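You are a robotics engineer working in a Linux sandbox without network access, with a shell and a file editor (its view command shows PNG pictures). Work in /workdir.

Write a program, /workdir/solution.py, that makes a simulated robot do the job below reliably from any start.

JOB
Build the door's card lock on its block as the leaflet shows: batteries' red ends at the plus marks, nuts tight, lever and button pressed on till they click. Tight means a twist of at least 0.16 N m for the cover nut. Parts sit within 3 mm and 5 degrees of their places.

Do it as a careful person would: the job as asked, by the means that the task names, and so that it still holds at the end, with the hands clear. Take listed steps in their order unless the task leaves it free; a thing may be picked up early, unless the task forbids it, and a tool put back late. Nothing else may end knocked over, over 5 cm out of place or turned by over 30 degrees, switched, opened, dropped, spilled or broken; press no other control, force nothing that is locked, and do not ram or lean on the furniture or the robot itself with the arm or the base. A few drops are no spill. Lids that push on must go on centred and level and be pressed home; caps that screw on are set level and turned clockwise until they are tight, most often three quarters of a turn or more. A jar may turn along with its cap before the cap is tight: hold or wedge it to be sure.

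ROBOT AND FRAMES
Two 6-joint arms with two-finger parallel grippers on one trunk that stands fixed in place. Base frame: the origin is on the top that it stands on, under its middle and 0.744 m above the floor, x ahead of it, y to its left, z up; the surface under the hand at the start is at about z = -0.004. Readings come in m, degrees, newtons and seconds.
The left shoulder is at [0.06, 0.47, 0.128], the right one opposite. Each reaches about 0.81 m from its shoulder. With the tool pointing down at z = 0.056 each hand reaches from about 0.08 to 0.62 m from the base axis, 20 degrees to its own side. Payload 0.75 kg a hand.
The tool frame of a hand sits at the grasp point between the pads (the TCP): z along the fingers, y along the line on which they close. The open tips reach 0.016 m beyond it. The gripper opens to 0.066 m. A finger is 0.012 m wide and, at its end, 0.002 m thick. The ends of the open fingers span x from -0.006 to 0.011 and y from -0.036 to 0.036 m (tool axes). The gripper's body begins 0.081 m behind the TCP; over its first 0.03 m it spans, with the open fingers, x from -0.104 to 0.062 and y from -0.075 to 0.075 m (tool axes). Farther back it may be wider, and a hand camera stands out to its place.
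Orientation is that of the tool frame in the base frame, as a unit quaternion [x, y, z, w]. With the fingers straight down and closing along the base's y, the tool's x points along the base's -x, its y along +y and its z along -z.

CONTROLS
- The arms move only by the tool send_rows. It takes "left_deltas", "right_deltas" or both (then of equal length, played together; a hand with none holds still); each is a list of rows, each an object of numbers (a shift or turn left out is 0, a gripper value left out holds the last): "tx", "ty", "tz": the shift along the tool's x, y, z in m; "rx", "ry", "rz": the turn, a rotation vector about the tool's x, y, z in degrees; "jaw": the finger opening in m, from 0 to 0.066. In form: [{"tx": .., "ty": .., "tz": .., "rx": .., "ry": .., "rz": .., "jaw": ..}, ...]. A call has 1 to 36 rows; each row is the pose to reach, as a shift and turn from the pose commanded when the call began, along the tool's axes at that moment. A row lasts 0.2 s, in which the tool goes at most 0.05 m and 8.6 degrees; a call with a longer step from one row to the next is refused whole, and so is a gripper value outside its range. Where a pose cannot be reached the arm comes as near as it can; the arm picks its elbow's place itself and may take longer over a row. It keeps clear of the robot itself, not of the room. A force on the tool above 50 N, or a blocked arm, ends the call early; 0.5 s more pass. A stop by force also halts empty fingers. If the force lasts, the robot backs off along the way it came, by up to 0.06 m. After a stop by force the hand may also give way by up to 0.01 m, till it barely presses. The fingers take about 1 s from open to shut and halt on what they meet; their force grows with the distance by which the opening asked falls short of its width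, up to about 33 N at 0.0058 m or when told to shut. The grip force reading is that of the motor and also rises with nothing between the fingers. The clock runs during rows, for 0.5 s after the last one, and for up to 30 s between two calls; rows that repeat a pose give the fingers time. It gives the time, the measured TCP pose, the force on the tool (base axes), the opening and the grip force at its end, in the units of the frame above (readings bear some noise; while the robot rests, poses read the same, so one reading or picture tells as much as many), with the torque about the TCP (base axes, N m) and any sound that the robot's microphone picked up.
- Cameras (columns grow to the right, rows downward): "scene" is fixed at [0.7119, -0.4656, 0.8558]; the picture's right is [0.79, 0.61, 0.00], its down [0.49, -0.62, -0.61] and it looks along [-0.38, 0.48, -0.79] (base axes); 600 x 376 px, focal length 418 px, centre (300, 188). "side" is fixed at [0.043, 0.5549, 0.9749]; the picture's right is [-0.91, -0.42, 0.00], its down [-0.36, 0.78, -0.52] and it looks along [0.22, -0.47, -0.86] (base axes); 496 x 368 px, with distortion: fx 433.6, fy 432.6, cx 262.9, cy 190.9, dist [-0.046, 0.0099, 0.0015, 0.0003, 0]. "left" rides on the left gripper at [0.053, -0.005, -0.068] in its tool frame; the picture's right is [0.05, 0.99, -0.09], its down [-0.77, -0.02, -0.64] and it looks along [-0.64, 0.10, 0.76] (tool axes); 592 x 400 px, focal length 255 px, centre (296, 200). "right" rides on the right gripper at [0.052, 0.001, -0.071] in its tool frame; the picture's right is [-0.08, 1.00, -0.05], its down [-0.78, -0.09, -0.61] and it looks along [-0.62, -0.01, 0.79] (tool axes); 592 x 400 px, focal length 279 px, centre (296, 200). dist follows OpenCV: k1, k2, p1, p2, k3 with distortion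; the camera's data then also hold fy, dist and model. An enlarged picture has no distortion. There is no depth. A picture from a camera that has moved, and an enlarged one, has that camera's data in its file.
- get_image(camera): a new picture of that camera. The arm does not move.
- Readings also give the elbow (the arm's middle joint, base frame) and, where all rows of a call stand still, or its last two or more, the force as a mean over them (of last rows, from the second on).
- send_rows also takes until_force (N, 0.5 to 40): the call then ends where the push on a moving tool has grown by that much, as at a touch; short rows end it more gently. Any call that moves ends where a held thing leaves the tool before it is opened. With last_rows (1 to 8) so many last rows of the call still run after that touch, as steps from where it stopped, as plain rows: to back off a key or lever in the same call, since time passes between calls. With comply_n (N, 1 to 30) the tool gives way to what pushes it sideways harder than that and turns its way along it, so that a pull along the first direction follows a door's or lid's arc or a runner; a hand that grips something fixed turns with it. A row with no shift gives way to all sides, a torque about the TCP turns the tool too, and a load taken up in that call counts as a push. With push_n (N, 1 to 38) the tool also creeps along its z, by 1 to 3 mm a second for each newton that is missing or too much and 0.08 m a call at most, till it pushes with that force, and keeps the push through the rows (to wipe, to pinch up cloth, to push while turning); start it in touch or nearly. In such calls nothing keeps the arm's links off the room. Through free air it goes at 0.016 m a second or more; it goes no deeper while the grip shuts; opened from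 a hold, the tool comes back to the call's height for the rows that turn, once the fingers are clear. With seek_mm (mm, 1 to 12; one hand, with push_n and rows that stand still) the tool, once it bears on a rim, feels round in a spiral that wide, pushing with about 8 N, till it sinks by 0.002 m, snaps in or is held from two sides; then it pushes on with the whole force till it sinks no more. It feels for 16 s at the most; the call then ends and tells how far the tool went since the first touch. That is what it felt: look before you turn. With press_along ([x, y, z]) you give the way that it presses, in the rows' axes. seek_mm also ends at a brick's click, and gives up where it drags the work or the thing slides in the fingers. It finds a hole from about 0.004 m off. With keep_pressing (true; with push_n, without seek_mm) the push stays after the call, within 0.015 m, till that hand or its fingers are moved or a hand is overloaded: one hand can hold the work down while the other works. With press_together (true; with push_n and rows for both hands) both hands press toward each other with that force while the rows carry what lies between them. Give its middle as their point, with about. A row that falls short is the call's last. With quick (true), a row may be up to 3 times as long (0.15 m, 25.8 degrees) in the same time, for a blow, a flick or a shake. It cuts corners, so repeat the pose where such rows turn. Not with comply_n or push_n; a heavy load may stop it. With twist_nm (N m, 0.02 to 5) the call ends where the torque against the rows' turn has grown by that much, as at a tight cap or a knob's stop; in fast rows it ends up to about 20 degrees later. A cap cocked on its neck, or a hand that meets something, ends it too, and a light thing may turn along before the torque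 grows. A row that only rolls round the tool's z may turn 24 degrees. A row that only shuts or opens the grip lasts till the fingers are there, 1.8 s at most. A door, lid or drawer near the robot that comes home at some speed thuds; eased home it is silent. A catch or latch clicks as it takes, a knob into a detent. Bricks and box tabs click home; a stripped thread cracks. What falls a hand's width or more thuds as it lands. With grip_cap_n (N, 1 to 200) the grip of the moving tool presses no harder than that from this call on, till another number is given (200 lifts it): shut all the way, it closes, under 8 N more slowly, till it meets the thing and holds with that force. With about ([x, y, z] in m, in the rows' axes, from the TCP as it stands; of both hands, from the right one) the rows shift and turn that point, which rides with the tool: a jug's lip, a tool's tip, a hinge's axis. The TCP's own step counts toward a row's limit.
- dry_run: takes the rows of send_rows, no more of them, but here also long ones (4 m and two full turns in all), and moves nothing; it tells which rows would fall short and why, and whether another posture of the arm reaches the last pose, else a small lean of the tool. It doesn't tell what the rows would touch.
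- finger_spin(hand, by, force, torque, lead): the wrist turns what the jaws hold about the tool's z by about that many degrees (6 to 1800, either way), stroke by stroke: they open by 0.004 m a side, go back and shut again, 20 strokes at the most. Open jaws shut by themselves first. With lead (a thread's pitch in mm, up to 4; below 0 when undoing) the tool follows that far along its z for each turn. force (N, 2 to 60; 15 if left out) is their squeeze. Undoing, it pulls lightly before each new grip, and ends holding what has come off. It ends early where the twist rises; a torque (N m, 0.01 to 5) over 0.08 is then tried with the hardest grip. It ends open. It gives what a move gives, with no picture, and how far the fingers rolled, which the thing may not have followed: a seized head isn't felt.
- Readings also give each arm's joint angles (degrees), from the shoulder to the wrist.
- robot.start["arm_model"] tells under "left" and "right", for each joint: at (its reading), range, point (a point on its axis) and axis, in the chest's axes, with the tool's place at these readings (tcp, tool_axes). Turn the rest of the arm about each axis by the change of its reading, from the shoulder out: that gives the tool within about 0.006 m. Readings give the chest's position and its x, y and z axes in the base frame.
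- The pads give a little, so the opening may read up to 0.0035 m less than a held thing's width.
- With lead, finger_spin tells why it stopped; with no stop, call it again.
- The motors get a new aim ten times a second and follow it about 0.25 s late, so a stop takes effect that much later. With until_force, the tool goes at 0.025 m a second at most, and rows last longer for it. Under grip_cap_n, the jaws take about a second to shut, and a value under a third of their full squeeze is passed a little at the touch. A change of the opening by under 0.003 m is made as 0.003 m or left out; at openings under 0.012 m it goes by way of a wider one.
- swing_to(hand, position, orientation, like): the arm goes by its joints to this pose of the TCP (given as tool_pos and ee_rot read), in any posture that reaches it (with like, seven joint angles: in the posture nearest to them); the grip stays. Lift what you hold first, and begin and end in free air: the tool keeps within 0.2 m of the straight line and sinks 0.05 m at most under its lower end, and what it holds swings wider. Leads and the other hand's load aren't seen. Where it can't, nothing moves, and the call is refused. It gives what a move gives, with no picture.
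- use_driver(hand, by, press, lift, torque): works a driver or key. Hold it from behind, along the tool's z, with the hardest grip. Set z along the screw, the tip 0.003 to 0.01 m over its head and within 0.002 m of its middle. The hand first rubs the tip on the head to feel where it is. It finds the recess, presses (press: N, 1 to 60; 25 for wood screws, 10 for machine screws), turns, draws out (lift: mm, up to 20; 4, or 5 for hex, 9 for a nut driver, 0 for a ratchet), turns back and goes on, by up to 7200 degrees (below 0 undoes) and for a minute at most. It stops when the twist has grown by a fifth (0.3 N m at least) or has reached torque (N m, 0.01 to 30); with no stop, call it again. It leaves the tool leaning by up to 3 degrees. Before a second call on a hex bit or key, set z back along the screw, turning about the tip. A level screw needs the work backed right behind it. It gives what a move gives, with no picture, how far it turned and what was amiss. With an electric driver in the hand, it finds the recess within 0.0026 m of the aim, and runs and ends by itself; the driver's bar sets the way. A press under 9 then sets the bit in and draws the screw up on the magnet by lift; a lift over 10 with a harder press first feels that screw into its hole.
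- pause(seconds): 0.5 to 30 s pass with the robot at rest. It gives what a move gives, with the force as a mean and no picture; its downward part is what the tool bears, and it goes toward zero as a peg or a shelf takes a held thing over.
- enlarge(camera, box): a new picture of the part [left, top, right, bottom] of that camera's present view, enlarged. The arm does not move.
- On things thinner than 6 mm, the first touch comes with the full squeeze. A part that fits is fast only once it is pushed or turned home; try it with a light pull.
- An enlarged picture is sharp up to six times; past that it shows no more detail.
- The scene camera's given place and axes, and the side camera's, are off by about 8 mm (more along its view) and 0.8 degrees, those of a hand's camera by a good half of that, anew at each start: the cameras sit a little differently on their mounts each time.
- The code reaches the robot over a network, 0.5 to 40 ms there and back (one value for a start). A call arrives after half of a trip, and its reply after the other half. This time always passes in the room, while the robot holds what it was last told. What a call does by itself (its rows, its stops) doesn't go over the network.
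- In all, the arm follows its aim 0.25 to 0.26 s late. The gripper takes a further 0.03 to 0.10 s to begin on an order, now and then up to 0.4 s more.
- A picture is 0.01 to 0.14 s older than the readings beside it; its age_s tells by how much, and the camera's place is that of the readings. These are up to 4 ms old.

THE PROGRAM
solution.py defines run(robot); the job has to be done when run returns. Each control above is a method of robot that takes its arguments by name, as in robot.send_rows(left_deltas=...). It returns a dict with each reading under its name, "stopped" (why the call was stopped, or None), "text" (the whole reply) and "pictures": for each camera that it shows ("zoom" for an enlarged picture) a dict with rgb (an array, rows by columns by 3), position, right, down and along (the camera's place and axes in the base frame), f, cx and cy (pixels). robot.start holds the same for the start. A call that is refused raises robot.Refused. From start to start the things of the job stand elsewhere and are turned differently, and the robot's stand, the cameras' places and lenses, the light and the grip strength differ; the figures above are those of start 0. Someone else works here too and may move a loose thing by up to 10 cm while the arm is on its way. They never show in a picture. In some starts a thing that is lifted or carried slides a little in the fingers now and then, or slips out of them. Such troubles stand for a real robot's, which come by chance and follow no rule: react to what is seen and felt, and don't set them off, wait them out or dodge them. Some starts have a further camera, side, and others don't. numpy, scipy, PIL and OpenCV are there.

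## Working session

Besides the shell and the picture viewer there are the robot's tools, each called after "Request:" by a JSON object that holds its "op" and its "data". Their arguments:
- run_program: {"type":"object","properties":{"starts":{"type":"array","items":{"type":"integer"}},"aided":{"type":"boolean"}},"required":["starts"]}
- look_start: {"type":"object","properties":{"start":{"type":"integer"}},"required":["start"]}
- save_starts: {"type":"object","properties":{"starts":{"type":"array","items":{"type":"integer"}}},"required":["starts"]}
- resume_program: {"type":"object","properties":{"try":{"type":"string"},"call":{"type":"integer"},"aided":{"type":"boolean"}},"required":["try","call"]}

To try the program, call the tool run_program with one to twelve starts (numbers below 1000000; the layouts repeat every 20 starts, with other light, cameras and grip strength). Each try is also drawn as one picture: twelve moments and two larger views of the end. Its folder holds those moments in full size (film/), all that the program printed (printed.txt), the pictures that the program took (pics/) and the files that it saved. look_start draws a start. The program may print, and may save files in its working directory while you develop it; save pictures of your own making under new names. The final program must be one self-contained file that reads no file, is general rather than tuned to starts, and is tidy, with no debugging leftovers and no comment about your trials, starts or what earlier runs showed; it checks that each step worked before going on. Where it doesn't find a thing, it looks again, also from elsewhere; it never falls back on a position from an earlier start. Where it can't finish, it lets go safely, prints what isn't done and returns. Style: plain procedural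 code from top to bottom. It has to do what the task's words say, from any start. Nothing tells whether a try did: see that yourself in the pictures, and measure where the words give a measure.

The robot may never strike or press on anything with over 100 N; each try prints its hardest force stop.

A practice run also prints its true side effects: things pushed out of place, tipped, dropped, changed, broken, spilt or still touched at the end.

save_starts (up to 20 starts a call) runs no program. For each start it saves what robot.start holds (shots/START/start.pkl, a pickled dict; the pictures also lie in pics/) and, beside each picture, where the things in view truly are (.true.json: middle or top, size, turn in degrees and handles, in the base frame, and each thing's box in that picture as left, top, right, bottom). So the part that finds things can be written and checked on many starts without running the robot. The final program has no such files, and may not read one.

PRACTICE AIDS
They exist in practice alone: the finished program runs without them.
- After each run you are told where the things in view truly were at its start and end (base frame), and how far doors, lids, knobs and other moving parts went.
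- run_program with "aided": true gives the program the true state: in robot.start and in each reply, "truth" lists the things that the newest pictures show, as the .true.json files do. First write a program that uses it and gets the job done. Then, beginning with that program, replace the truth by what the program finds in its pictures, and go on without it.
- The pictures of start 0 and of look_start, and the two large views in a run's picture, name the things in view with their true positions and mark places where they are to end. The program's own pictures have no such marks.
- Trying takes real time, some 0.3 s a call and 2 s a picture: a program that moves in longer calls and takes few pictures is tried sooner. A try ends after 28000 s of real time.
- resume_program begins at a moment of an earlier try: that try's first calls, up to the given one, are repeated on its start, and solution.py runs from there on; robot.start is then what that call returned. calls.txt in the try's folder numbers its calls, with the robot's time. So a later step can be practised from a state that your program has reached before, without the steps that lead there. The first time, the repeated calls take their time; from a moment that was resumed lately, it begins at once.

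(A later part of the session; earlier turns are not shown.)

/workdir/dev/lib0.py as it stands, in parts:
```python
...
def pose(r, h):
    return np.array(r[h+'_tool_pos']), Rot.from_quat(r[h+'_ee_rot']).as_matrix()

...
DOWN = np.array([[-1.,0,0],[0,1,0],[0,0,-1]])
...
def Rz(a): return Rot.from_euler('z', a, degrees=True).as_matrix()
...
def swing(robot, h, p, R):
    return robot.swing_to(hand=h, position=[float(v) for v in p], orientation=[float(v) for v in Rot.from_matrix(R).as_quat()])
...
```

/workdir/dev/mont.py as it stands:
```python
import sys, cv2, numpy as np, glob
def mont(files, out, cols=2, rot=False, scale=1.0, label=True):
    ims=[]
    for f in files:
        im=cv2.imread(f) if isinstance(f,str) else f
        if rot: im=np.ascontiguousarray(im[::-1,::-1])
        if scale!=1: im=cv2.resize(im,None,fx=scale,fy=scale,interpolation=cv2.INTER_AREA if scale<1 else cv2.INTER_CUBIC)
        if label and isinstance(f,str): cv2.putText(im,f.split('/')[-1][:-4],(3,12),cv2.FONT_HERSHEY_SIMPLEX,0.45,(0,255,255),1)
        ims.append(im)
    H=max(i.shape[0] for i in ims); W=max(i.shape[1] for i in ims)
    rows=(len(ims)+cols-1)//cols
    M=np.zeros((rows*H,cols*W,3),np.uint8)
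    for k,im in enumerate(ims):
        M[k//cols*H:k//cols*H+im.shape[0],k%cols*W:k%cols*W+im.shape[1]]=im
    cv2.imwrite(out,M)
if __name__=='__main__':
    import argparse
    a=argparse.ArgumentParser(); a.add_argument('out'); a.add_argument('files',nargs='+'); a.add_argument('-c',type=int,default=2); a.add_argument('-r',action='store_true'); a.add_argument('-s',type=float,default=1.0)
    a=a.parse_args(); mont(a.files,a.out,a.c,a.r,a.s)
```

Request:
{"op": "run_program", "data": {"starts": [0], "aided": true}}

```text
start 0: the program ran to its end; ended at 98 s after 137 calls; force stops 0; side effects: none; picture: runs/006_start0/film.png
truly, at the start (base frame, m): square spindle middle [0.427, 0.303, 0.041], turned -14.0 degrees; spring cassette middle [0.4, 0.454, 0.008], turned -47.0 degrees; clutch wheel middle [0.473, 0.341, 0.013], turned -128.0 degrees; bolt bush middle [0.455, 0.377, 0.013], turned 87.0 degrees; lock motor middle [0.33, 0.246, 0.017], turned -178.0 degrees; reader circuit middle [0.218, 0.402, 0.015], turned -77.0 degrees; battery holder middle [0.241, -0.255, 0.014], turned -178.0 degrees; lock battery middle [0.501, -0.234, 0.013], turned 60.0 degrees; lock battery middle [0.326, -0.142, 0.013], turned 176.0 degrees; lock battery middle [0.205, -0.038, 0.013], turned -137.0 degrees; lock cover middle [0.277, 0.041, 0.028], turned 98.0 degrees; cover nut middle [0.321, -0.198, 0.015], turned -21.0 degrees; cover nut middle [0.331, -0.375, 0.006], turned 45.0 degrees; bolt button middle [0.386, -0.377, 0.007], turned 86.0 degrees; lock lever middle [0.172, 0.268, 0.016], turned -60.0 degrees; lock block middle [0.412, 0.048, 0.049], turned -87.0 degrees
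truly, at the end (base frame, m): square spindle middle [0.427, 0.303, 0.041], turned -14.0 degrees; spring cassette middle [0.4, 0.454, 0.008], turned -47.0 degrees; clutch wheel middle [0.473, 0.341, 0.013], turned -128.0 degrees; bolt bush middle [0.455, 0.377, 0.013], turned 87.0 degrees; lock motor middle [0.33, 0.246, 0.017], turned -178.0 degrees; reader circuit middle [0.218, 0.402, 0.015], turned -77.0 degrees; battery holder middle [0.241, -0.255, 0.014], turned -178.0 degrees; lock battery middle [0.501, -0.234, 0.013], turned 60.0 degrees; lock battery middle [0.326, -0.142, 0.013], turned 176.0 degrees; lock battery middle [0.205, -0.038, 0.013], turned -137.0 degrees; lock cover middle [0.277, 0.041, 0.028], turned 98.0 degrees; cover nut middle [0.321, -0.198, 0.015], turned -21.0 degrees; cover nut middle [0.331, -0.375, 0.006], turned 45.0 degrees; bolt button middle [0.386, -0.377, 0.007], turned 86.0 degrees; lock lever middle [0.172, 0.268, 0.016], turned -60.0 degrees; door lock work board middle [0.352, 0.044, 0.012], turned -87.0 degrees
square spindle [0.461 0.288 0.157] [0.4617, 0.2882, 0.1493]
square spindle [0.376 0.285 0.182] [0.3767, 0.2849, 0.1777]
spring cassette [0.433 0.442 0.094] [0.4325, 0.4408, 0.0934]
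spring cassette [0.366 0.439 0.124] [0.3649, 0.4389, 0.1244]
clutch wheel [0.506 0.329 0.099] [0.5046, 0.3298, 0.0818]
clutch wheel [0.439 0.326 0.129] [0.4384, 0.3265, 0.1275]
bolt bush [0.488 0.365 0.099] [0.4871, 0.3627, 0.0975]
bolt bush [0.421 0.362 0.129] [0.4195, 0.3621, 0.128]
lock motor [0.363 0.234 0.103] [0.362, 0.2331, 0.1022]
lock motor [0.296 0.231 0.133] [0.2947, 0.2312, 0.1327]
reader circuit [0.251 0.39  0.101] [0.251, 0.3896, 0.102]
reader circuit [0.184 0.387 0.131] [0.1821, 0.3866, 0.1313]
battery holder [ 0.275 -0.261  0.098] [0.2754, -0.262, 0.0977]
battery holder [ 0.21  -0.262  0.13 ] [0.2093, -0.2629, 0.1298]
refused lock battery it found no way there; nothing moved
lock battery [ 0.47  -0.241  0.129] [0.4681, -0.2409, 0.1261]
lock battery [ 0.36  -0.148  0.097] [0.3598, -0.1484, 0.0948]
lock battery [ 0.295 -0.149  0.129] [0.2943, -0.1501, 0.1269]
lock battery [ 0.239 -0.044  0.097] [0.2377, -0.0439, 0.0949]
lock battery [ 0.174 -0.045  0.129] [0.1738, -0.0455, 0.1262]
cover nut [ 0.355 -0.204  0.099] [0.3543, -0.2041, 0.0978]
cover nut [ 0.29  -0.205  0.131] [0.289, -0.2062, 0.1294]
cover nut [ 0.365 -0.381  0.09 ] [0.3646, -0.3805, 0.0895]
cover nut [ 0.3   -0.382  0.122] [0.2982, -0.3817, 0.1211]
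bolt button [ 0.42  -0.383  0.091] [0.4193, -0.3821, 0.09]
bolt button [ 0.355 -0.384  0.123] [0.354, -0.3842, 0.1224]
lock lever [0.205 0.256 0.102] [0.2044, 0.2555, 0.1023]
lock lever [0.138 0.253 0.132] [0.137, 0.2537, 0.1326]
```

```bash
cd /workdir; D=$(ls -d runs/* | tail -1); ls $D; Z=($(ls $D/pics/*zoom.png)); echo ${#Z[@]}; python3 dev/mont.py v/a.png ${Z[@]:0:12} -r -c 3 -s 0.8;  python3 dev/mont.py v/b.png ${Z[@]:12:4} ${Z[@]:20:8} -r -c 3 -s 0.8
```

```text
calls.txt
closeups.pkl
film
film.png
pics
printed.txt
solution.py
27
```

View /workdir/v/a.png

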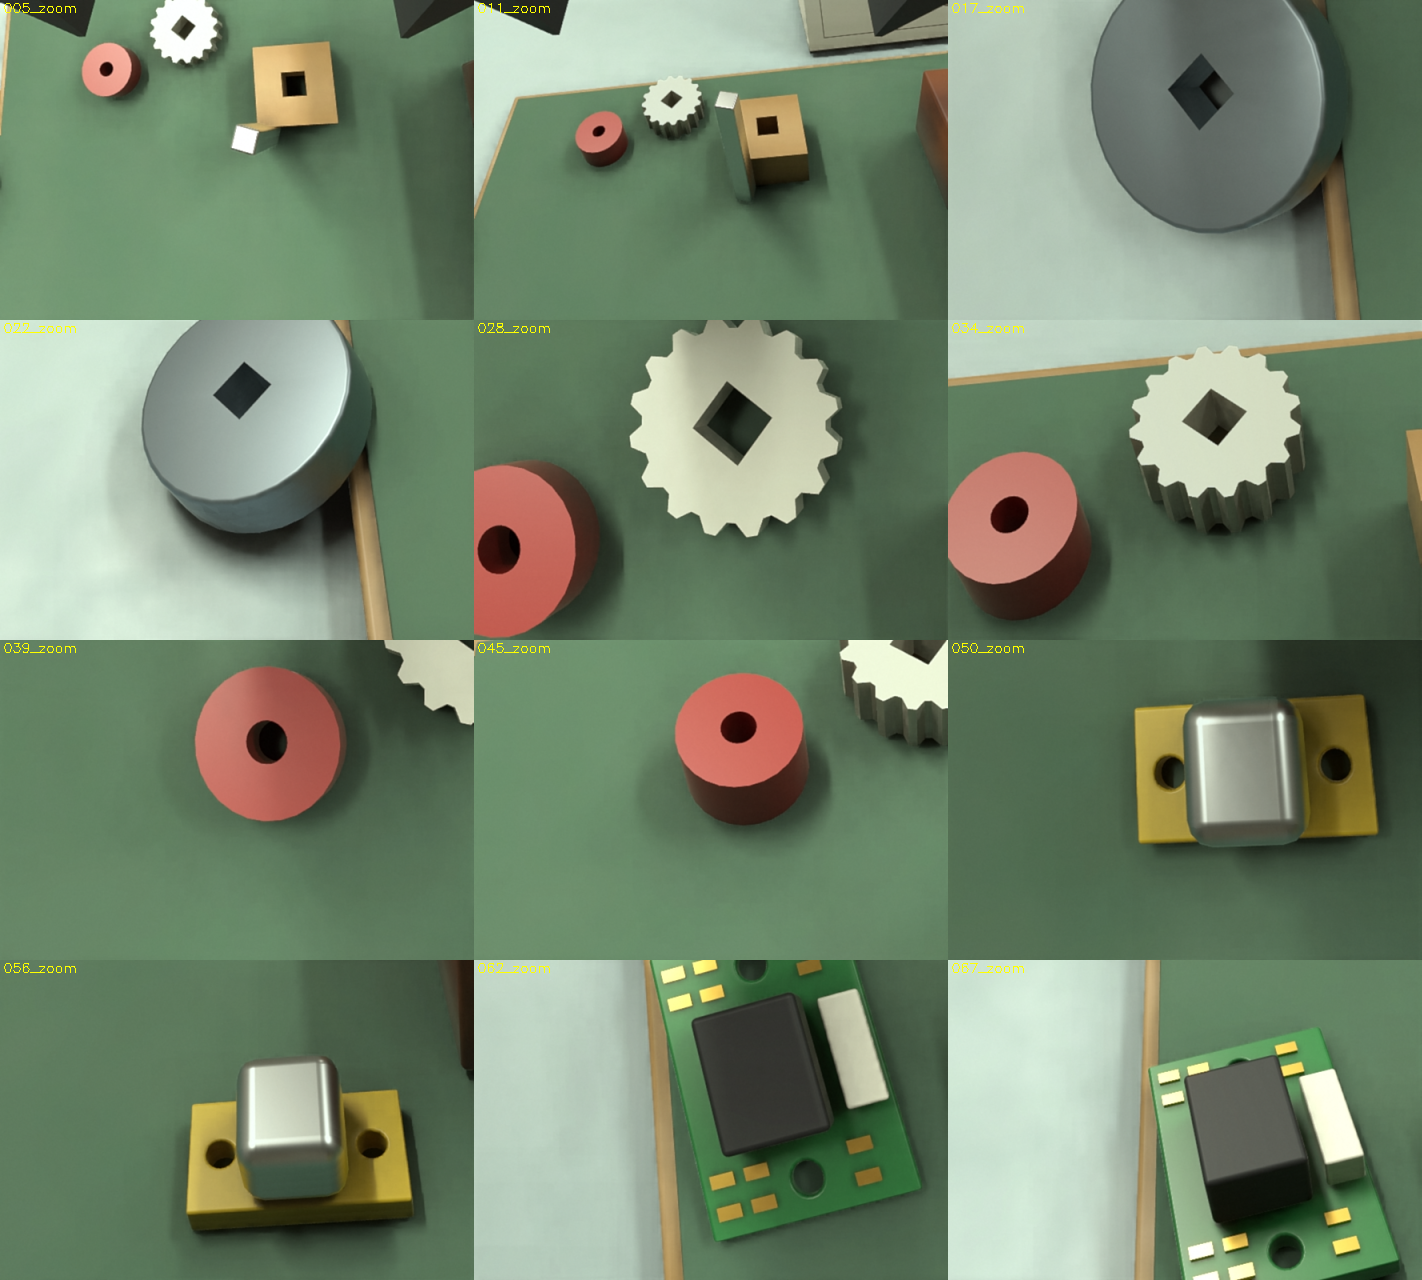

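View /workdir/v/b.png

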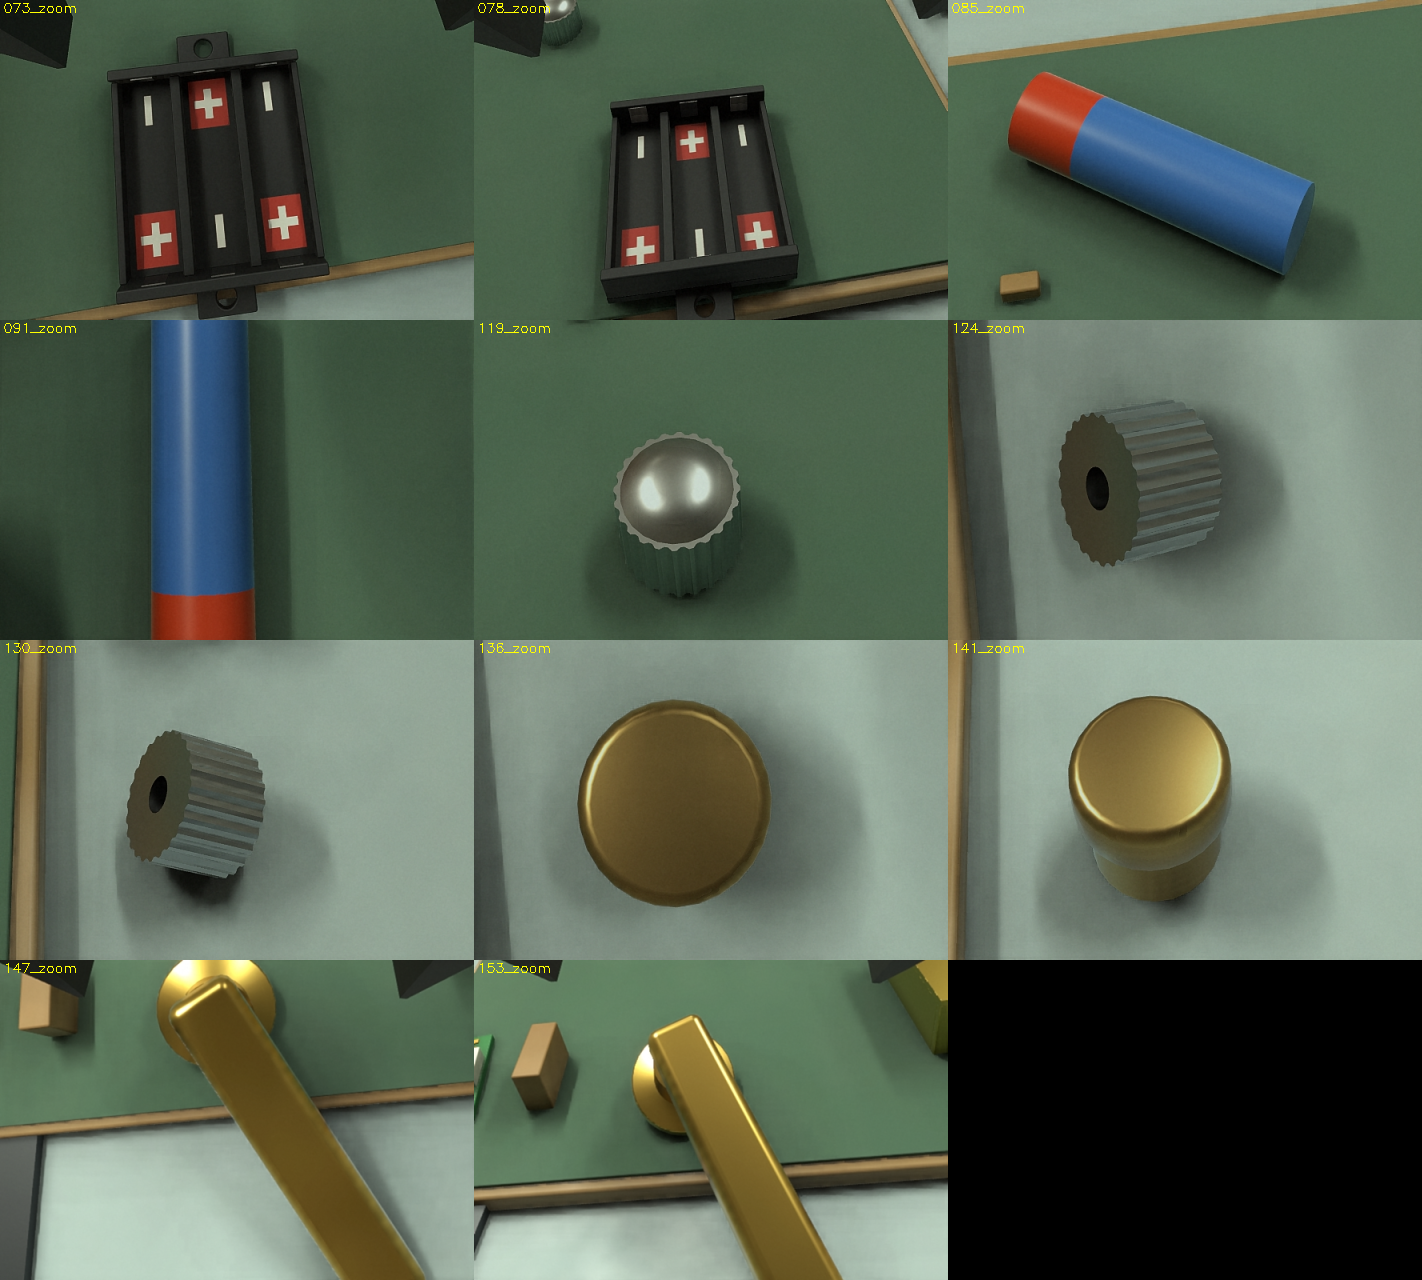

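```bash
cd /workdir; cat dev/lib0.py > solution.py; cat >> solution.py <<'E'
def run(robot):
    h='left'
    P0=np.array([0.41,0.12,0.16])
    def show(tag, r):
        p,R=pose(r,h)
        print(f"{tag:14s} t{r['t']:6.1f}", np.round((p-P0)*1000,1), np.round(Rot.from_matrix(R@DOWN.T).as_rotvec(degrees=True),1), r[h+'_force'], r[h+'_wrist_torque'], r[h+'_joint angles'], r['stopped'])
    swing(robot,'right',[0.25,-0.35,0.25],DOWN)
    r=swing(robot,h,P0,DOWN); show('swing',r)
    r=robot.pause(seconds=1.0); show('pause',r)
    for i in range(3):
        r=robot.send_rows(left_deltas=[{}]); show('zero',r)
    for ax in ('tx','ty','tz'):
        for s in (1,1,1,1,1,1,-1,-1,-1,-1,-1,-1):
            r=robot.send_rows(left_deltas=[{ax:0.001*s}]); show(f'{ax} {s}',r)
    r=robot.pause(seconds=2.0); show('pause',r)
    for ax in ('tx','ty','tz'):
        for s in (1,-1,-1,1):
            r=robot.send_rows(left_deltas=[{ax:0.02*s}]); show(f'{ax} {20*s}',r)
    for s in (1,1,1,-1,-1,-1):
        r=robot.send_rows(left_deltas=[{'rz':0.5*s}]); show(f'rz {s}',r)
    print(r['text'])
E
```

```text
(no output)
```

Request:
{"op": "run_program", "data": {"starts": [0]}}

```text
start 0: the program ran to its end; ended at 48 s after 61 calls; force stops 0; side effects: none; picture: runs/007_start0/film.png
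truly, at the start (base frame, m): square spindle middle [0.427, 0.303, 0.041], turned -14.0 degrees; spring cassette middle [0.4, 0.454, 0.008], turned -47.0 degrees; clutch wheel middle [0.473, 0.341, 0.013], turned -128.0 degrees; bolt bush middle [0.455, 0.377, 0.013], turned 87.0 degrees; lock motor middle [0.33, 0.246, 0.017], turned -178.0 degrees; reader circuit middle [0.218, 0.402, 0.015], turned -77.0 degrees; battery holder middle [0.241, -0.255, 0.014], turned -178.0 degrees; lock battery middle [0.501, -0.234, 0.013], turned 60.0 degrees; lock battery middle [0.326, -0.142, 0.013], turned 176.0 degrees; lock battery middle [0.205, -0.038, 0.013], turned -137.0 degrees; lock cover middle [0.277, 0.041, 0.028], turned 98.0 degrees; cover nut middle [0.321, -0.198, 0.015], turned -21.0 degrees; cover nut middle [0.331, -0.375, 0.006], turned 45.0 degrees; bolt button middle [0.386, -0.377, 0.007], turned 86.0 degrees; lock lever middle [0.172, 0.268, 0.016], turned -60.0 degrees; lock block middle [0.412, 0.048, 0.049], turned -87.0 degrees
truly, at the end (base frame, m): square spindle middle [0.427, 0.303, 0.041], turned -14.0 degrees; spring cassette middle [0.4, 0.454, 0.008], turned -47.0 degrees; clutch wheel middle [0.473, 0.341, 0.013], turned -128.0 degrees; bolt bush middle [0.455, 0.377, 0.013], turned 87.0 degrees; lock motor middle [0.33, 0.246, 0.017], turned -178.0 degrees; reader circuit middle [0.218, 0.402, 0.015], turned -77.0 degrees; battery holder middle [0.241, -0.255, 0.014], turned -178.0 degrees; lock battery middle [0.501, -0.234, 0.013], turned 60.0 degrees; lock battery middle [0.326, -0.142, 0.013], turned 176.0 degrees; lock battery middle [0.205, -0.038, 0.013], turned -137.0 degrees; lock cover middle [0.277, 0.041, 0.028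], turned 98.0 degrees; cover nut middle [0.321, -0.198, 0.015], turned -21.0 degrees; cover nut middle [0.331, -0.375, 0.006], turned 45.0 degrees; bolt button middle [0.386, -0.377, 0.007], turned 86.0 degrees; lock lever middle [0.172, 0.268, 0.016], turned -60.0 degrees; lock block middle [0.412, 0.048, 0.049], turned -87.0 degrees
.0, 89.1, 44.8] None
ty -20         t  39.8 [ -2.4 -17.5  -9.4] [ 0.9  0.9 -0.1] [-9.1, 9.5, -3.8] [-0.03, -0.11, -0.02] [46.6, 32.2, 0.0, 57.8, 0.0, 91.3, 46.4] None
ty 20          t  40.5 [  0.1  -0.4 -17.4] [1.6 1.6 0.2] [9.9, -11.1, 2.7] [0.11, 0.13, 0.06] [45.0, 30.5, 0.0, 62.2, 0.0, 89.5, 45.2] None
tz 20          t  41.2 [ -1.1   0.7 -37.1] [1.6 1.6 0.2] [10.1, -9.3, 0.8] [0.14, 0.1, 0.01] [45.0, 30.5, 0.0, 66.0, 0.0, 85.8, 45.2] None
tz -20         t  41.9 [ -1.8   1.3 -22.7] [1.9 1.9 0.2] [0.4, -0.2, -4.6] [-0.11, -0.09, 0.02] [45.0, 30.4, 0.0, 63.5, 0.0, 88.9, 45.2] None
tz -20         t  42.6 [-1.2  1.   0.4] [1.8 1.8 0.2] [-0.5, 1.2, -4.5] [-0.08, -0.14, -0.03] [45.0, 30.2, 0.0, 59.4, 0.0, 93.0, 45.1] None
tz 20          t  43.3 [ -0.6   0.  -17. ] [1.6 1.6 0.2] [10.8, -10.5, 2.4] [0.1, 0.09, -0.02] [45.0, 30.3, 0.0, 62.4, 0.0, 89.6, 45.1] None
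rz 1           t  44.1 [ -0.1  -0.2 -18.4] [ 1.4  1.4 -0.1] [11.1, -11.7, 1.9] [0.11, 0.2, 0.01] [45.0, 30.2, 0.0, 62.9, 0.0, 88.9, 44.8] None
rz 1           t  44.8 [ -0.5  -0.1 -18.2] [ 1.4  1.4 -0.8] [8.1, -8.2, -0.3] [-0.12, -0.05, -0.03] [45.0, 30.1, 0.0, 63.0, 0.1, 88.9, 44.2] None
rz 1           t  45.5 [ -0.9   0.1 -18.3] [ 1.4  1.6 -1.3] [1.9, -0.5, -3.5] [-0.1, -0.17, -0.02] [45.0, 30.1, 0.0, 63.0, 0.1, 89.0, 43.7] None
rz -1          t  46.2 [ -1.    0.1 -18.3] [ 1.4  1.6 -1.3] [2.2, -1.3, -2.8] [-0.07, -0.16, 0.04] [45.0, 30.1, 0.0, 63.0, 0.1, 89.1, 43.7] None
rz -1          t  46.9 [ -0.9   0.5 -18.3] [ 1.5  1.6 -0.9] [3.3, -1.8, -1.7] [-0.19, -0.06, -0.02] [45.0, 30.1, 0.0, 63.0, 0.0, 89.1, 44.0] None
rz -1          t  47.6 [ -1.4   1.5 -17.8] [1.8 1.7 0. ] [-2.4, 2.6, -4.5] [-0.16, -0.08, -0.03] [45.0, 30.1, 0.0, 62.9, -0.1, 89.4, 45.0] None
t: 47.6
left_tool_pos: [0.4086, 0.1215, 0.1422]
left_ee_rot: [0.0, 1.0, 0.016, -0.015]
left_force: [-2.4, 2.6, -4.5]
left_wrist_torque: [-0.16, -0.08, -0.03]
left_opening: 0.066
left_finger_force: 0.1
left_joint angles: [45.0, 30.1, 0.0, 62.9, -0.1, 89.4, 45.0]
left_elbow: [0.2031, 0.3269, 0.3579]
right_tool_pos: [0.25, -0.3486, 0.2462]
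right_ee_rot: [-0.002, 1.0, -0.004, -0.009]
right_force: [4.2, 3.9, 3.1]
right_wrist_torque: [-0.03, 0.18, 0.0]
right_opening: 0.066
right_finger_force: 0.0
right_joint angles: [32.5, -24.5, 0.0, 110.6, 0.1, 95.0, 32.3]
right_elbow: [0.001, -0.508, 0.426]
left joints allow a turn about the tool's z of: [220.0, -130.0]
chest position: [0.0001, -0.0, 0.1279]
chest axes: [[1.0, 0.0, 0.0], [0.0, 1.0, 0.0], [0.0, 0.0, 1.0]]
```

```bash
cd /workdir; D=$(ls -d runs/* | tail -1); head -62 $D/printed.txt | cut -c1-170
```

```text
swing          t   3.0 [ 0.   1.6 -2.5] [0.5 0.5 0.3] [1.3, -1.4, 3.0] [0.09, 0.1, 0.01] [44.9, 28.7, 0.0, 62.4, 0.0, 89.6, 45.2] None
pause          t   4.5 [ 0.1  1.3 -4.4] [0.6 0.6 0.3] [-1.5, 1.8, 1.7] [0.09, 0.09, 0.01] [44.9, 28.9, 0.0, 62.4, 0.0, 89.6, 45.2] None
zero           t   5.2 [ 0.1  1.3 -4.4] [0.6 0.6 0.3] [-0.9, 1.5, 1.3] [0.11, 0.1, 0.0] [44.9, 28.9, 0.0, 62.4, 0.0, 89.6, 45.2] None
zero           t   5.9 [ 0.1  1.3 -4.4] [0.6 0.6 0.3] [-0.6, 1.2, 1.9] [0.11, 0.08, 0.0] [44.9, 28.9, 0.0, 62.4, 0.0, 89.6, 45.2] None
zero           t   6.6 [ 0.1  1.3 -4.4] [0.6 0.6 0.3] [-1.0, 1.3, 1.8] [0.09, 0.05, -0.01] [44.9, 28.9, 0.0, 62.4, 0.0, 89.6, 45.2] None
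tx 1           t   7.3 [ 0.   0.9 -4.6] [0.5 0.5 0.3] [2.2, -1.4, 3.9] [0.14, 0.13, -0.02] [44.9, 28.9, 0.0, 62.4, 0.0, 89.5, 45.2] None
tx 1           t   8.0 [-1.2  1.1 -5.6] [0.6 0.7 0.2] [3.6, -3.1, 3.5] [0.13, 0.14, 0.0] [45.0, 28.9, 0.0, 62.6, 0.0, 89.5, 45.2] None
tx 1           t   8.8 [-1.8  0.9 -7.5] [0.8 0.8 0.2] [4.3, -4.3, 3.5] [0.13, 0.1, 0.0] [45.1, 28.9, 0.0, 63.0, 0.0, 89.2, 45.2] None
tx 1           t   9.5 [-2.6  0.9 -8.6] [0.9 0.9 0.1] [4.1, -4.6, 3.0] [0.18, 0.1, -0.03] [45.1, 28.9, 0.0, 63.2, 0.0, 89.2, 45.2] None
tx 1           t  10.2 [ -3.4   0.9 -10.2] [1.  1.  0.1] [6.7, -6.8, 3.2] [0.14, 0.12, -0.04] [45.2, 28.9, 0.0, 63.4, 0.0, 89.1, 45.3] None
tx 1           t  10.9 [ -3.9   0.9 -11.1] [1.  1.1 0.1] [8.0, -6.7, 3.0] [0.16, 0.13, -0.01] [45.2, 28.9, 0.0, 63.6, 0.0, 89.0, 45.3] None
tx -1          t  11.6 [ -4.7   0.8 -12.3] [1.1 1.3 0.1] [1.6, -1.8, -1.2] [0.01, -0.01, 0.02] [45.3, 28.9, 0.0, 63.9, 0.0, 88.9, 45.4] None
tx -1          t  12.3 [ -4.7   0.8 -12.3] [1.1 1.3 0.1] [2.8, -0.8, -0.6] [-0.04, -0.15, 0.05] [45.3, 28.9, 0.0, 63.9, 0.0, 88.9, 45.4] None
tx -1          t  13.0 [ -4.9   1.  -12.3] [1.1 1.3 0.1] [-4.6, 4.8, -2.7] [-0.15, -0.17, 0.01] [45.3, 28.9, 0.0, 63.9, 0.0, 89.0, 45.4] None
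tx -1          t  13.7 [ -4.5   1.4 -11. ] [1.  1.1 0.1] [-5.6, 6.7, -3.5] [-0.12, -0.13, -0.03] [45.3, 28.9, 0.0, 63.7, 0.0, 89.1, 45.4] None
tx -1          t  14.5 [ -4.3   1.1 -10.6] [1.  1.1 0.1] [-6.5, 6.9, -3.4] [-0.11, -0.12, 0.02] [45.3, 28.9, 0.0, 63.6, 0.0, 89.1, 45.3] None
tx -1          t  15.2 [-3.   1.2 -9.2] [0.9 1.  0.1] [-8.3, 7.5, -3.4] [-0.11, -0.15, 0.03] [45.2, 28.9, 0.0, 63.3, 0.0, 89.2, 45.2] None
ty 1           t  15.9 [-2.8  0.9 -8.7] [0.9 0.9 0. ] [-5.7, 5.1, -3.2] [-0.12, -0.11, 0.03] [45.2, 28.9, 0.0, 63.2, 0.0, 89.2, 45.1] None
ty 1           t  16.6 [-2.   1.6 -8.7] [0.9 0.9 0. ] [-0.5, 1.0, -0.5] [0.01, -0.02, 0.05] [45.0, 28.9, 0.0, 63.2, 0.0, 89.2, 45.0] None
ty 1           t  17.3 [-1.2  2.2 -8.7] [0.9 0.9 0. ] [-0.7, 1.4, -0.3] [-0.03, -0.04, 0.01] [44.9, 28.9, 0.0, 63.2, 0.0, 89.2, 44.9] None
ty 1           t  18.0 [-1.1  2.3 -8.7] [0.9 0.9 0. ] [5.0, -6.5, 2.9] [0.12, 0.14, -0.03] [44.9, 28.9, 0.0, 63.2, 0.0, 89.2, 44.8] None
ty 1           t  18.7 [ -1.7   3.4 -10.9] [1.1 1.1 0. ] [6.9, -6.7, 2.7] [0.12, 0.15, 0.05] [44.8, 28.9, 0.0, 63.6, 0.0, 89.1, 44.8] None
ty 1           t  19.4 [ -1.1   5.  -12.8] [1.3 1.1 0. ] [8.8, -8.4, 2.8] [0.12, 0.14, 0.02] [44.7, 28.9, 0.0, 63.9, 0.0, 88.9, 44.6] None
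ty -1          t  20.2 [ -1.2   5.  -13. ] [1.3 1.1 0. ] [2.4, -2.1, -0.8] [0.02, -0.01, 0.0] [44.7, 28.9, 0.0, 64.0, 0.0, 88.9, 44.6] None
ty -1          t  20.9 [ -1.2   5.1 -13. ] [1.3 1.1 0. ] [-3.2, 2.9, -2.7] [-0.12, -0.13, 0.01] [44.7, 28.9, 0.0, 64.0, 0.0, 88.9, 44.6] None
ty -1          t  21.6 [ -1.1   4.7 -11.9] [1.3 1.1 0. ] [-5.3, 5.6, -4.0] [-0.14, -0.07, 0.01] [44.7, 28.9, 0.0, 63.8, 0.0, 89.0, 44.6] None
ty -1          t  22.3 [ -0.9   4.5 -11.4] [1.1 1.1 0.1] [-5.8, 6.5, -4.2] [-0.09, -0.16, 0.0] [44.7, 28.9, 0.0, 63.7, 0.0, 89.0, 44.7] None
ty -1          t  23.0 [-0.3  3.9 -8.7] [0.9 1.  0.1] [-8.3, 8.4, -4.5] [-0.15, -0.14, 0.0] [44.7, 28.9, 0.0, 63.3, 0.0, 89.2, 44.7] None
ty -1          t  23.7 [-0.7  3.1 -8.7] [0.9 0.9 0.1] [-6.9, 7.4, -2.7] [-0.06, -0.1, -0.01] [44.8, 28.9, 0.0, 63.2, 0.0, 89.3, 44.8] None
tz 1           t  24.4 [-0.6  3.1 -8.7] [0.9 0.9 0.1] [-5.8, 6.0, -1.7] [-0.01, 0.0, -0.01] [44.8, 28.9, 0.0, 63.2, 0.0, 89.3, 44.8] None
tz 1           t  25.1 [-0.2  2.3 -8.7] [0.8 0.8 0.1] [-3.0, 2.8, 1.3] [0.15, 0.15, -0.03] [44.8, 28.9, 0.0, 63.2, 0.0, 89.1, 44.8] None
tz 1           t  25.9 [-0.1  2.3 -8.7] [0.8 0.8 0.1] [-1.9, 1.9, 0.4] [0.16, 0.13, -0.01] [44.8, 28.9, 0.0, 63.2, 0.0, 89.0, 44.8] None
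tz 1           t  26.6 [ 0.3  2.  -8.6] [0.6 0.6 0.1] [1.1, -1.0, 2.8] [0.12, 0.14, -0.02] [44.8, 28.9, 0.0, 63.2, 0.0, 88.8, 44.8] None
tz 1           t  27.3 [ 0.   1.2 -8.8] [0.6 0.6 0.1] [0.2, 0.7, 2.7] [0.15, 0.13, 0.01] [44.9, 28.9, 0.0, 63.2, 0.0, 88.7, 44.9] None
tz 1           t  28.0 [ 0.4  0.8 -9.3] [0.3 0.5 0.1] [2.5, -1.7, 4.2] [0.13, 0.13, -0.02] [44.9, 28.9, 0.0, 63.3, 0.0, 88.5, 44.9] None
tz -1          t  28.7 [ 0.   1.2 -9.9] [0.5 0.6 0.1] [-1.8, 2.9, 0.8] [-0.05, -0.05, 0.0] [44.9, 28.9, 0.0, 63.4, 0.0, 88.5, 44.9] None
tz -1          t  29.4 [ 0.   1.2 -9.9] [0.5 0.6 0.1] [-2.6, 3.2, -0.2] [-0.14, -0.17, -0.04] [44.9, 28.9, 0.0, 63.4, 0.0, 88.5, 44.9] None
tz -1          t  30.1 [-0.4  1.6 -9.9] [0.7 0.7 0.1] [-4.8, 5.4, -0.6] [-0.15, -0.13, -0.02] [44.9, 28.9, 0.0, 63.4, 0.0, 88.7, 44.9] None
tz -1          t  30.9 [ -1.    2.2 -10.1] [0.8 0.8 0.1] [-8.4, 9.1, -3.2] [-0.15, -0.11, -0.02] [44.9, 28.9, 0.0, 63.4, 0.0, 88.9, 44.9] None
tz -1          t  31.6 [-1.   2.2 -8.8] [0.8 0.8 0.1] [-9.1, 9.0, -3.3] [-0.15, -0.15, 0.03] [44.9, 28.9, 0.0, 63.2, 0.0, 89.1, 44.9] None
tz -1          t  32.3 [-0.9  2.1 -7.6] [0.8 0.8 0.1] [-8.6, 8.0, -3.8] [-0.16, -0.14, 0.02] [44.9, 28.9, 0.0, 63.0, 0.0, 89.3, 44.9] None
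pause          t  34.8 [-0.9  2.1 -7.6] [0.8 0.8 0.1] [-9.8, 8.3, -2.5] [-0.11, -0.11, 0.03] [44.9, 28.9, 0.0, 62.9, 0.0, 89.3, 44.9] None
tx 20          t  35.5 [-18.9  -1.2 -15.8] [ 1.5  1.5 -0.1] [9.8, -10.7, 2.6] [0.18, 0.05, -0.01] [46.7, 27.4, 0.0, 67.0, 0.0, 87.7, 46.5] None
tx -20         t  36.2 [-1.6  1.6 -8.6] [0.8 0.8 0.2] [-7.1, 8.0, -2.6] [-0.15, -0.09, -0.02] [45.0, 28.9, 0.0, 63.2, 0.0, 89.1, 45.2] None
tx -20         t  36.9 [17.5  1.9 -9. ] [0.8 0.9 0.2] [-8.8, 8.6, -3.8] [-0.15, -0.13, 0.0] [43.4, 32.3, 0.0, 57.5, 0.1, 91.5, 43.6] None
tx 20          t  37.6 [  0.7  -0.4 -17.7] [ 1.5  1.6 -0.1] [10.6, -9.8, 2.2] [0.17, 0.06, -0.03] [45.0, 30.5, 0.0, 62.2, 0.0, 89.5, 44.8] None
ty 20          t  38.4 [  0.7  19.1 -16.4] [1.4 1.6 0.3] [10.1, -9.2, 1.4] [0.12, 0.16, 0.02] [43.3, 27.4, 0.0, 67.2, 0.1, 87.6, 43.5] None
ty -20         t  39.1 [-2.3  2.  -8.3] [ 0.8  0.8 -0.1] [-9.1, 8.8, -4.1] [-0.07, -0.14, 0.02] [45.0, 28.7, 0.0, 63.4, 0.0, 89.1, 44.8] None
ty -20         t  39.8 [ -2.4 -17.5  -9.4] [ 0.9  0.9 -0.1] [-9.1, 9.5, -3.8] [-0.03, -0.11, -0.02] [46.6, 32.2, 0.0, 57.8, 0.0, 91.3, 46.4] None
ty 20          t  40.5 [  0.1  -0.4 -17.4] [1.6 1.6 0.2] [9.9, -11.1, 2.7] [0.11, 0.13, 0.06] [45.0, 30.5, 0.0, 62.2, 0.0, 89.5, 45.2] None
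tz 20          t  41.2 [ -1.1   0.7 -37.1] [1.6 1.6 0.2] [10.1, -9.3, 0.8] [0.14, 0.1, 0.01] [45.0, 30.5, 0.0, 66.0, 0.0, 85.8, 45.2] None
tz -20         t  41.9 [ -1.8   1.3 -22.7] [1.9 1.9 0.2] [0.4, -0.2, -4.6] [-0.11, -0.09, 0.02] [45.0, 30.4, 0.0, 63.5, 0.0, 88.9, 45.2] None
tz -20         t  42.6 [-1.2  1.   0.4] [1.8 1.8 0.2] [-0.5, 1.2, -4.5] [-0.08, -0.14, -0.03] [45.0, 30.2, 0.0, 59.4, 0.0, 93.0, 45.1] None
tz 20          t  43.3 [ -0.6   0.  -17. ] [1.6 1.6 0.2] [10.8, -10.5, 2.4] [0.1, 0.09, -0.02] [45.0, 30.3, 0.0, 62.4, 0.0, 89.6, 45.1] None
rz 1           t  44.1 [ -0.1  -0.2 -18.4] [ 1.4  1.4 -0.1] [11.1, -11.7, 1.9] [0.11, 0.2, 0.01] [45.0, 30.2, 0.0, 62.9, 0.0, 88.9, 44.8] None
rz 1           t  44.8 [ -0.5  -0.1 -18.2] [ 1.4  1.4 -0.8] [8.1, -8.2, -0.3] [-0.12, -0.05, -0.03] [45.0, 30.1, 0.0, 63.0, 0.1, 88.9, 44.2] None
rz 1           t  45.5 [ -0.9   0.1 -18.3] [ 1.4  1.6 -1.3] [1.9, -0.5, -3.5] [-0.1, -0.17, -0.02] [45.0, 30.1, 0.0, 63.0, 0.1, 89.0, 43.7] None
rz -1          t  46.2 [ -1.    0.1 -18.3] [ 1.4  1.6 -1.3] [2.2, -1.3, -2.8] [-0.07, -0.16, 0.04] [45.0, 30.1, 0.0, 63.0, 0.1, 89.1, 43.7] None
rz -1          t  46.9 [ -0.9   0.5 -18.3] [ 1.5  1.6 -0.9] [3.3, -1.8, -1.7] [-0.19, -0.06, -0.02] [45.0, 30.1, 0.0, 63.0, 0.0, 89.1, 44.0] None
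rz -1          t  47.6 [ -1.4   1.5 -17.8] [1.8 1.7 0. ] [-2.4, 2.6, -4.5] [-0.16, -0.08, -0.03] [45.0, 30.1, 0.0, 62.9, -0.1, 89.4, 45.0] None
t: 47.6
left_tool_pos: [0.4086, 0.1215, 0.1422]
```

```bash
cd /workdir
cat dev/lib0.py > solution.py; cat >> solution.py <<'E'
def run(robot):
    rng=np.random.default_rng(0)
    log=[]; pics=[]
    park = {'left': [0.25,0.35,0.25], 'right': [0.25,-0.35,0.25]}
    for h,o,sg in (('left','right',1),('right','left',-1)):
        swing(robot,o,park[o],DOWN)
        for P0,yaw in (([0.41,0.10*sg+0.04,0.17],0),([0.38,-0.06*sg+0.04,0.18],60*sg),([0.25,0.3*sg,0.12],-40*sg)):
            P=np.array(P0); R=Rz(yaw)@DOWN
            r=swing(robot,h,P,R); log.append((h,P.copy(),R.copy(),{k:v for k,v in r.items() if k!='text'}))
            Pc,Rc=P.copy(),R.copy()
            for i in range(26):
                s=1.0 if i%13<7 else 0.15
                if s==1.0:
                    Pn=P+rng.uniform(-1,1,3)*0.02; Rn=Rot.from_rotvec(rng.uniform(-1,1,3)*4,degrees=True).as_matrix()@R
                    if i%13==0: pass
                else:
                    Pn=Pc+rng.uniform(-1,1,3)*0.002; Rn=Rot.from_rotvec(rng.uniform(-1,1,3)*0.4,degrees=True).as_matrix()@Rc
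                d=Rc.T@(Pn-Pc); w=Rot.from_matrix(Rc.T@Rn).as_rotvec(degrees=True)
                rows=[dict(zip(('tx','ty','tz','rx','ry','rz'),map(float,np.r_[d,w]*f))) for f in (0.5,1,1,1)]
                r=robot.send_rows(**{h+'_deltas':rows}); Pc,Rc=Pn,Rn
                log.append((h,Pc.copy(),Rc.copy(),{k:v for k,v in r.items() if k!='text'}))
                if P0[0]>0.3 and (i<10):
                    pics.append((len(log)-1,robot.get_image(camera=h)['pictures'][h]))
    pickle.dump((robot.start,log,pics),open('ident.pkl','wb'))
E
```

```text
(no output)
```

Request:
{"op": "run_program", "data": {"starts": [0,1,2]}}

```text
start 0: the program crashed; ended at 37 s after 39 calls; force stops 0; side effects: none; picture: runs/008_start0/film.png
truly, at the start (base frame, m): square spindle middle [0.427, 0.303, 0.041], turned -14.0 degrees; spring cassette middle [0.4, 0.454, 0.008], turned -47.0 degrees; clutch wheel middle [0.473, 0.341, 0.013], turned -128.0 degrees; bolt bush middle [0.455, 0.377, 0.013], turned 87.0 degrees; lock motor middle [0.33, 0.246, 0.017], turned -178.0 degrees; reader circuit middle [0.218, 0.402, 0.015], turned -77.0 degrees; battery holder middle [0.241, -0.255, 0.014], turned -178.0 degrees; lock battery middle [0.501, -0.234, 0.013], turned 60.0 degrees; lock battery middle [0.326, -0.142, 0.013], turned 176.0 degrees; lock battery middle [0.205, -0.038, 0.013], turned -137.0 degrees; lock cover middle [0.277, 0.041, 0.028], turned 98.0 degrees; cover nut middle [0.321, -0.198, 0.015], turned -21.0 degrees; cover nut middle [0.331, -0.375, 0.006], turned 45.0 degrees; bolt button middle [0.386, -0.377, 0.007], turned 86.0 degrees; lock lever middle [0.172, 0.268, 0.016], turned -60.0 degrees; lock block middle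 [0.412, 0.048, 0.049], turned -87.0 degrees
truly, at the end (base frame, m): square spindle middle [0.427, 0.303, 0.041], turned -14.0 degrees; spring cassette middle [0.4, 0.454, 0.008], turned -47.0 degrees; clutch wheel middle [0.473, 0.341, 0.013], turned -128.0 degrees; bolt bush middle [0.455, 0.377, 0.013], turned 87.0 degrees; lock motor middle [0.33, 0.246, 0.017], turned -178.0 degrees; reader circuit middle [0.218, 0.402, 0.015], turned -77.0 degrees; battery holder middle [0.241, -0.255, 0.014], turned -178.0 degrees; lock battery middle [0.501, -0.234, 0.013], turned 60.0 degrees; lock battery middle [0.326, -0.142, 0.013], turned 176.0 degrees; lock battery middle [0.205, -0.038, 0.013], turned -137.0 degrees; lock cover middle [0.277, 0.041, 0.028], turned 98.0 degrees; cover nut middle [0.321, -0.198, 0.015], turned -21.0 degrees; cover nut middle [0.331, -0.375, 0.006], turned 45.0 degrees; bolt button middle [0.386, -0.377, 0.007], turned 86.0 degrees; lock lever middle [0.172, 0.268, 0.016], turned -60.0 degrees; lock block middle [0.412, 0.048, 0.049], turned -87.0 degrees
Traceback (most recent call last):
  File "solution.py", line 36, in run
    r=swing(robot,h,P,R); log.append((h,P.copy(),R.copy(),{k:v for k,v in r.items() if k!='text'}))
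  File "solution.py", line 23, in swing
    return robot.swing_to(hand=h, position=[float(v) for v in p], orientation=[float(v) for v in Rot.from_matrix(R).as_quat()])
           ~~~~~~~~~~~~~~^^^^^^^^^^^^^^^^^^^^^^^^^^^^^^^^^^^^^^^^^^^^^^^^^^^^^^^^^^^^^^^^^^^^^^^^^^^^^^^^^^^^^^^^^^^^^^^^^^^^^^
Refused: it found no way there; nothing moved

start 1: the program crashed; ended at 37 s after 39 calls; force stops 0; side effects: none; picture: runs/008_start1/film.png
truly, at the start (base frame, m): square spindle middle [0.451, 0.321, 0.042], turned 107.0 degrees; spring cassette middle [0.513, 0.464, 0.012], turned 121.0 degrees; clutch wheel middle [0.294, 0.283, 0.014], turned -170.0 degrees; bolt bush middle [0.441, 0.482, 0.003], turned -70.0 degrees; lock motor middle [0.182, 0.155, 0.018], turned -21.0 degrees; reader circuit middle [0.312, 0.426, 0.016], turned 65.0 degrees; battery holder middle [0.465, -0.264, 0.015], turned 29.0 degrees; lock battery middle [0.424, -0.212, 0.015], turned -168.0 degrees; lock battery middle [0.378, -0.17, 0.015], turned 96.0 degrees; lock battery middle [0.19, -0.141, 0.015], turned 34.0 degrees; lock cover middle [0.26, 0.078, 0.029], turned 92.0 degrees; cover nut middle [0.284, -0.213, 0.016], turned 179.0 degrees; cover nut middle [0.314, -0.337, 0.005], turned -169.0 degrees; bolt button middle [0.379, -0.275, 0.019], turned -173.0 degrees; lock lever middle [0.226, 0.348, 0.026], turned 179.0 degrees; lock block middle [0.398, 0.081, 0.05], turned -91.0 degrees
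truly, at the end (base frame, m): square spindle middle [0.451, 0.321, 0.042], turned 107.0 degrees; spring cassette middle [0.513, 0.464, 0.012], turned 121.0 degrees; clutch wheel middle [0.294, 0.283, 0.014], turned -170.0 degrees; bolt bush middle [0.441, 0.482, 0.003], turned -70.0 degrees; lock motor middle [0.182, 0.155, 0.018], turned -21.0 degrees; reader circuit middle [0.312, 0.426, 0.016], turned 65.0 degrees; battery holder middle [0.465, -0.264, 0.015], turned 29.0 degrees; lock battery middle [0.424, -0.212, 0.015], turned -168.0 degrees; lock battery middle [0.378, -0.17, 0.015], turned 96.0 degrees; lock battery middle [0.19, -0.141, 0.015], turned 34.0 degrees; lock cover middle [0.26, 0.078, 0.029], turned 92.0 degrees; cover nut middle [0.284, -0.213, 0.016], turned 179.0 degrees; cover nut middle [0.314, -0.337, 0.005], turned -169.0 degrees; bolt button middle [0.379, -0.275, 0.019], turned -173.0 degrees; lock lever middle [0.226, 0.348, 0.026], turned 179.0 degrees; lock block middle [0.398, 0.081, 0.05], turned -91.0 degrees
Traceback (most recent call last):
  File "solution.py", line 36, in run
    r=swing(robot,h,P,R); log.append((h,P.copy(),R.copy(),{k:v for k,v in r.items() if k!='text'}))
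  File "solution.py", line 23, in swing
    return robot.swing_to(hand=h, position=[float(v) for v in p], orientation=[float(v) for v in Rot.from_matrix(R).as_quat()])
           ~~~~~~~~~~~~~~^^^^^^^^^^^^^^^^^^^^^^^^^^^^^^^^^^^^^^^^^^^^^^^^^^^^^^^^^^^^^^^^^^^^^^^^^^^^^^^^^^^^^^^^^^^^^^^^^^^^^^
Refused: it found no way there; nothing moved

start 2: the program crashed; ended at 38 s after 39 calls; force stops 0; side effects: none; picture: runs/008_start2/film.png
truly, at the start (base frame, m): square spindle middle [0.431, 0.189, 0.038], turned -87.0 degrees; spring cassette middle [0.281, 0.296, 0.01], turned -85.0 degrees; clutch wheel middle [0.314, 0.163, 0.01], turned 20.0 degrees; bolt bush middle [0.364, 0.32, 0.01], turned -162.0 degrees; lock motor middle [0.291, 0.226, 0.014], turned -49.0 degrees; reader circuit middle [0.475, 0.291, 0.012], turned -127.0 degrees; battery holder middle [0.458, -0.395, 0.011], turned -132.0 degrees; lock battery middle [0.224, -0.371, 0.011], turned -169.0 degrees; lock battery middle [0.37, -0.332, 0.011], turned 3.0 degrees; lock battery middle [0.259, -0.241, 0.011], turned 20.0 degrees; lock cover middle [0.255, -0.065, 0.025], turned 94.0 degrees; cover nut middle [0.288, -0.302, 0.012], turned 133.0 degrees; cover nut middle [0.342, -0.408, 0.012], turned -128.0 degrees; bolt button middle [0.373, -0.39, 0.015], turned 91.0 degrees; lock lever middle [0.19, 0.175, 0.016], turned 31.0 degrees; lock block middle [0.4, -0.054, 0.046], turned -86.0 degrees
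truly, at the end (base frame, m): square spindle middle [0.431, 0.189, 0.038], turned -87.0 degrees; spring cassette middle [0.281, 0.296, 0.01], turned -85.0 degrees; clutch wheel middle [0.314, 0.163, 0.01], turned 20.0 degrees; bolt bush middle [0.364, 0.32, 0.01], turned -162.0 degrees; lock motor middle [0.291, 0.226, 0.014], turned -49.0 degrees; reader circuit middle [0.475, 0.291, 0.012], turned -127.0 degrees; battery holder middle [0.458, -0.395, 0.011], turned -132.0 degrees; lock battery middle [0.224, -0.371, 0.011], turned -169.0 degrees; lock battery middle [0.37, -0.332, 0.011], turned 3.0 degrees; lock battery middle [0.259, -0.241, 0.011], turned 20.0 degrees; lock cover middle [0.255, -0.065, 0.025], turned 94.0 degrees; cover nut middle [0.288, -0.302, 0.012], turned 133.0 degrees; cover nut middle [0.342, -0.408, 0.012], turned -128.0 degrees; bolt button middle [0.373, -0.39, 0.015], turned 91.0 degrees; lock lever middle [0.19, 0.175, 0.016], turned 31.0 degrees; lock block middle [0.4, -0.054, 0.046], turned -86.0 degrees
Traceback (most recent call last):
  File "solution.py", line 36, in run
    r=swing(robot,h,P,R); log.append((h,P.copy(),R.copy(),{k:v for k,v in r.items() if k!='text'}))
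  File "solution.py", line 23, in swing
    return robot.swing_to(hand=h, position=[float(v) for v in p], orientation=[float(v) for v in Rot.from_matrix(R).as_quat()])
           ~~~~~~~~~~~~~~^^^^^^^^^^^^^^^^^^^^^^^^^^^^^^^^^^^^^^^^^^^^^^^^^^^^^^^^^^^^^^^^^^^^^^^^^^^^^^^^^^^^^^^^^^^^^^^^^^^^^^
Refused: it found no way there; nothing moved
```

```bash
cd /workdir; ls runs
```

```text
002_start0
003_start0
004_start0
005_start0
006_start0
007_start0
008_start0
008_start1
008_start2
```

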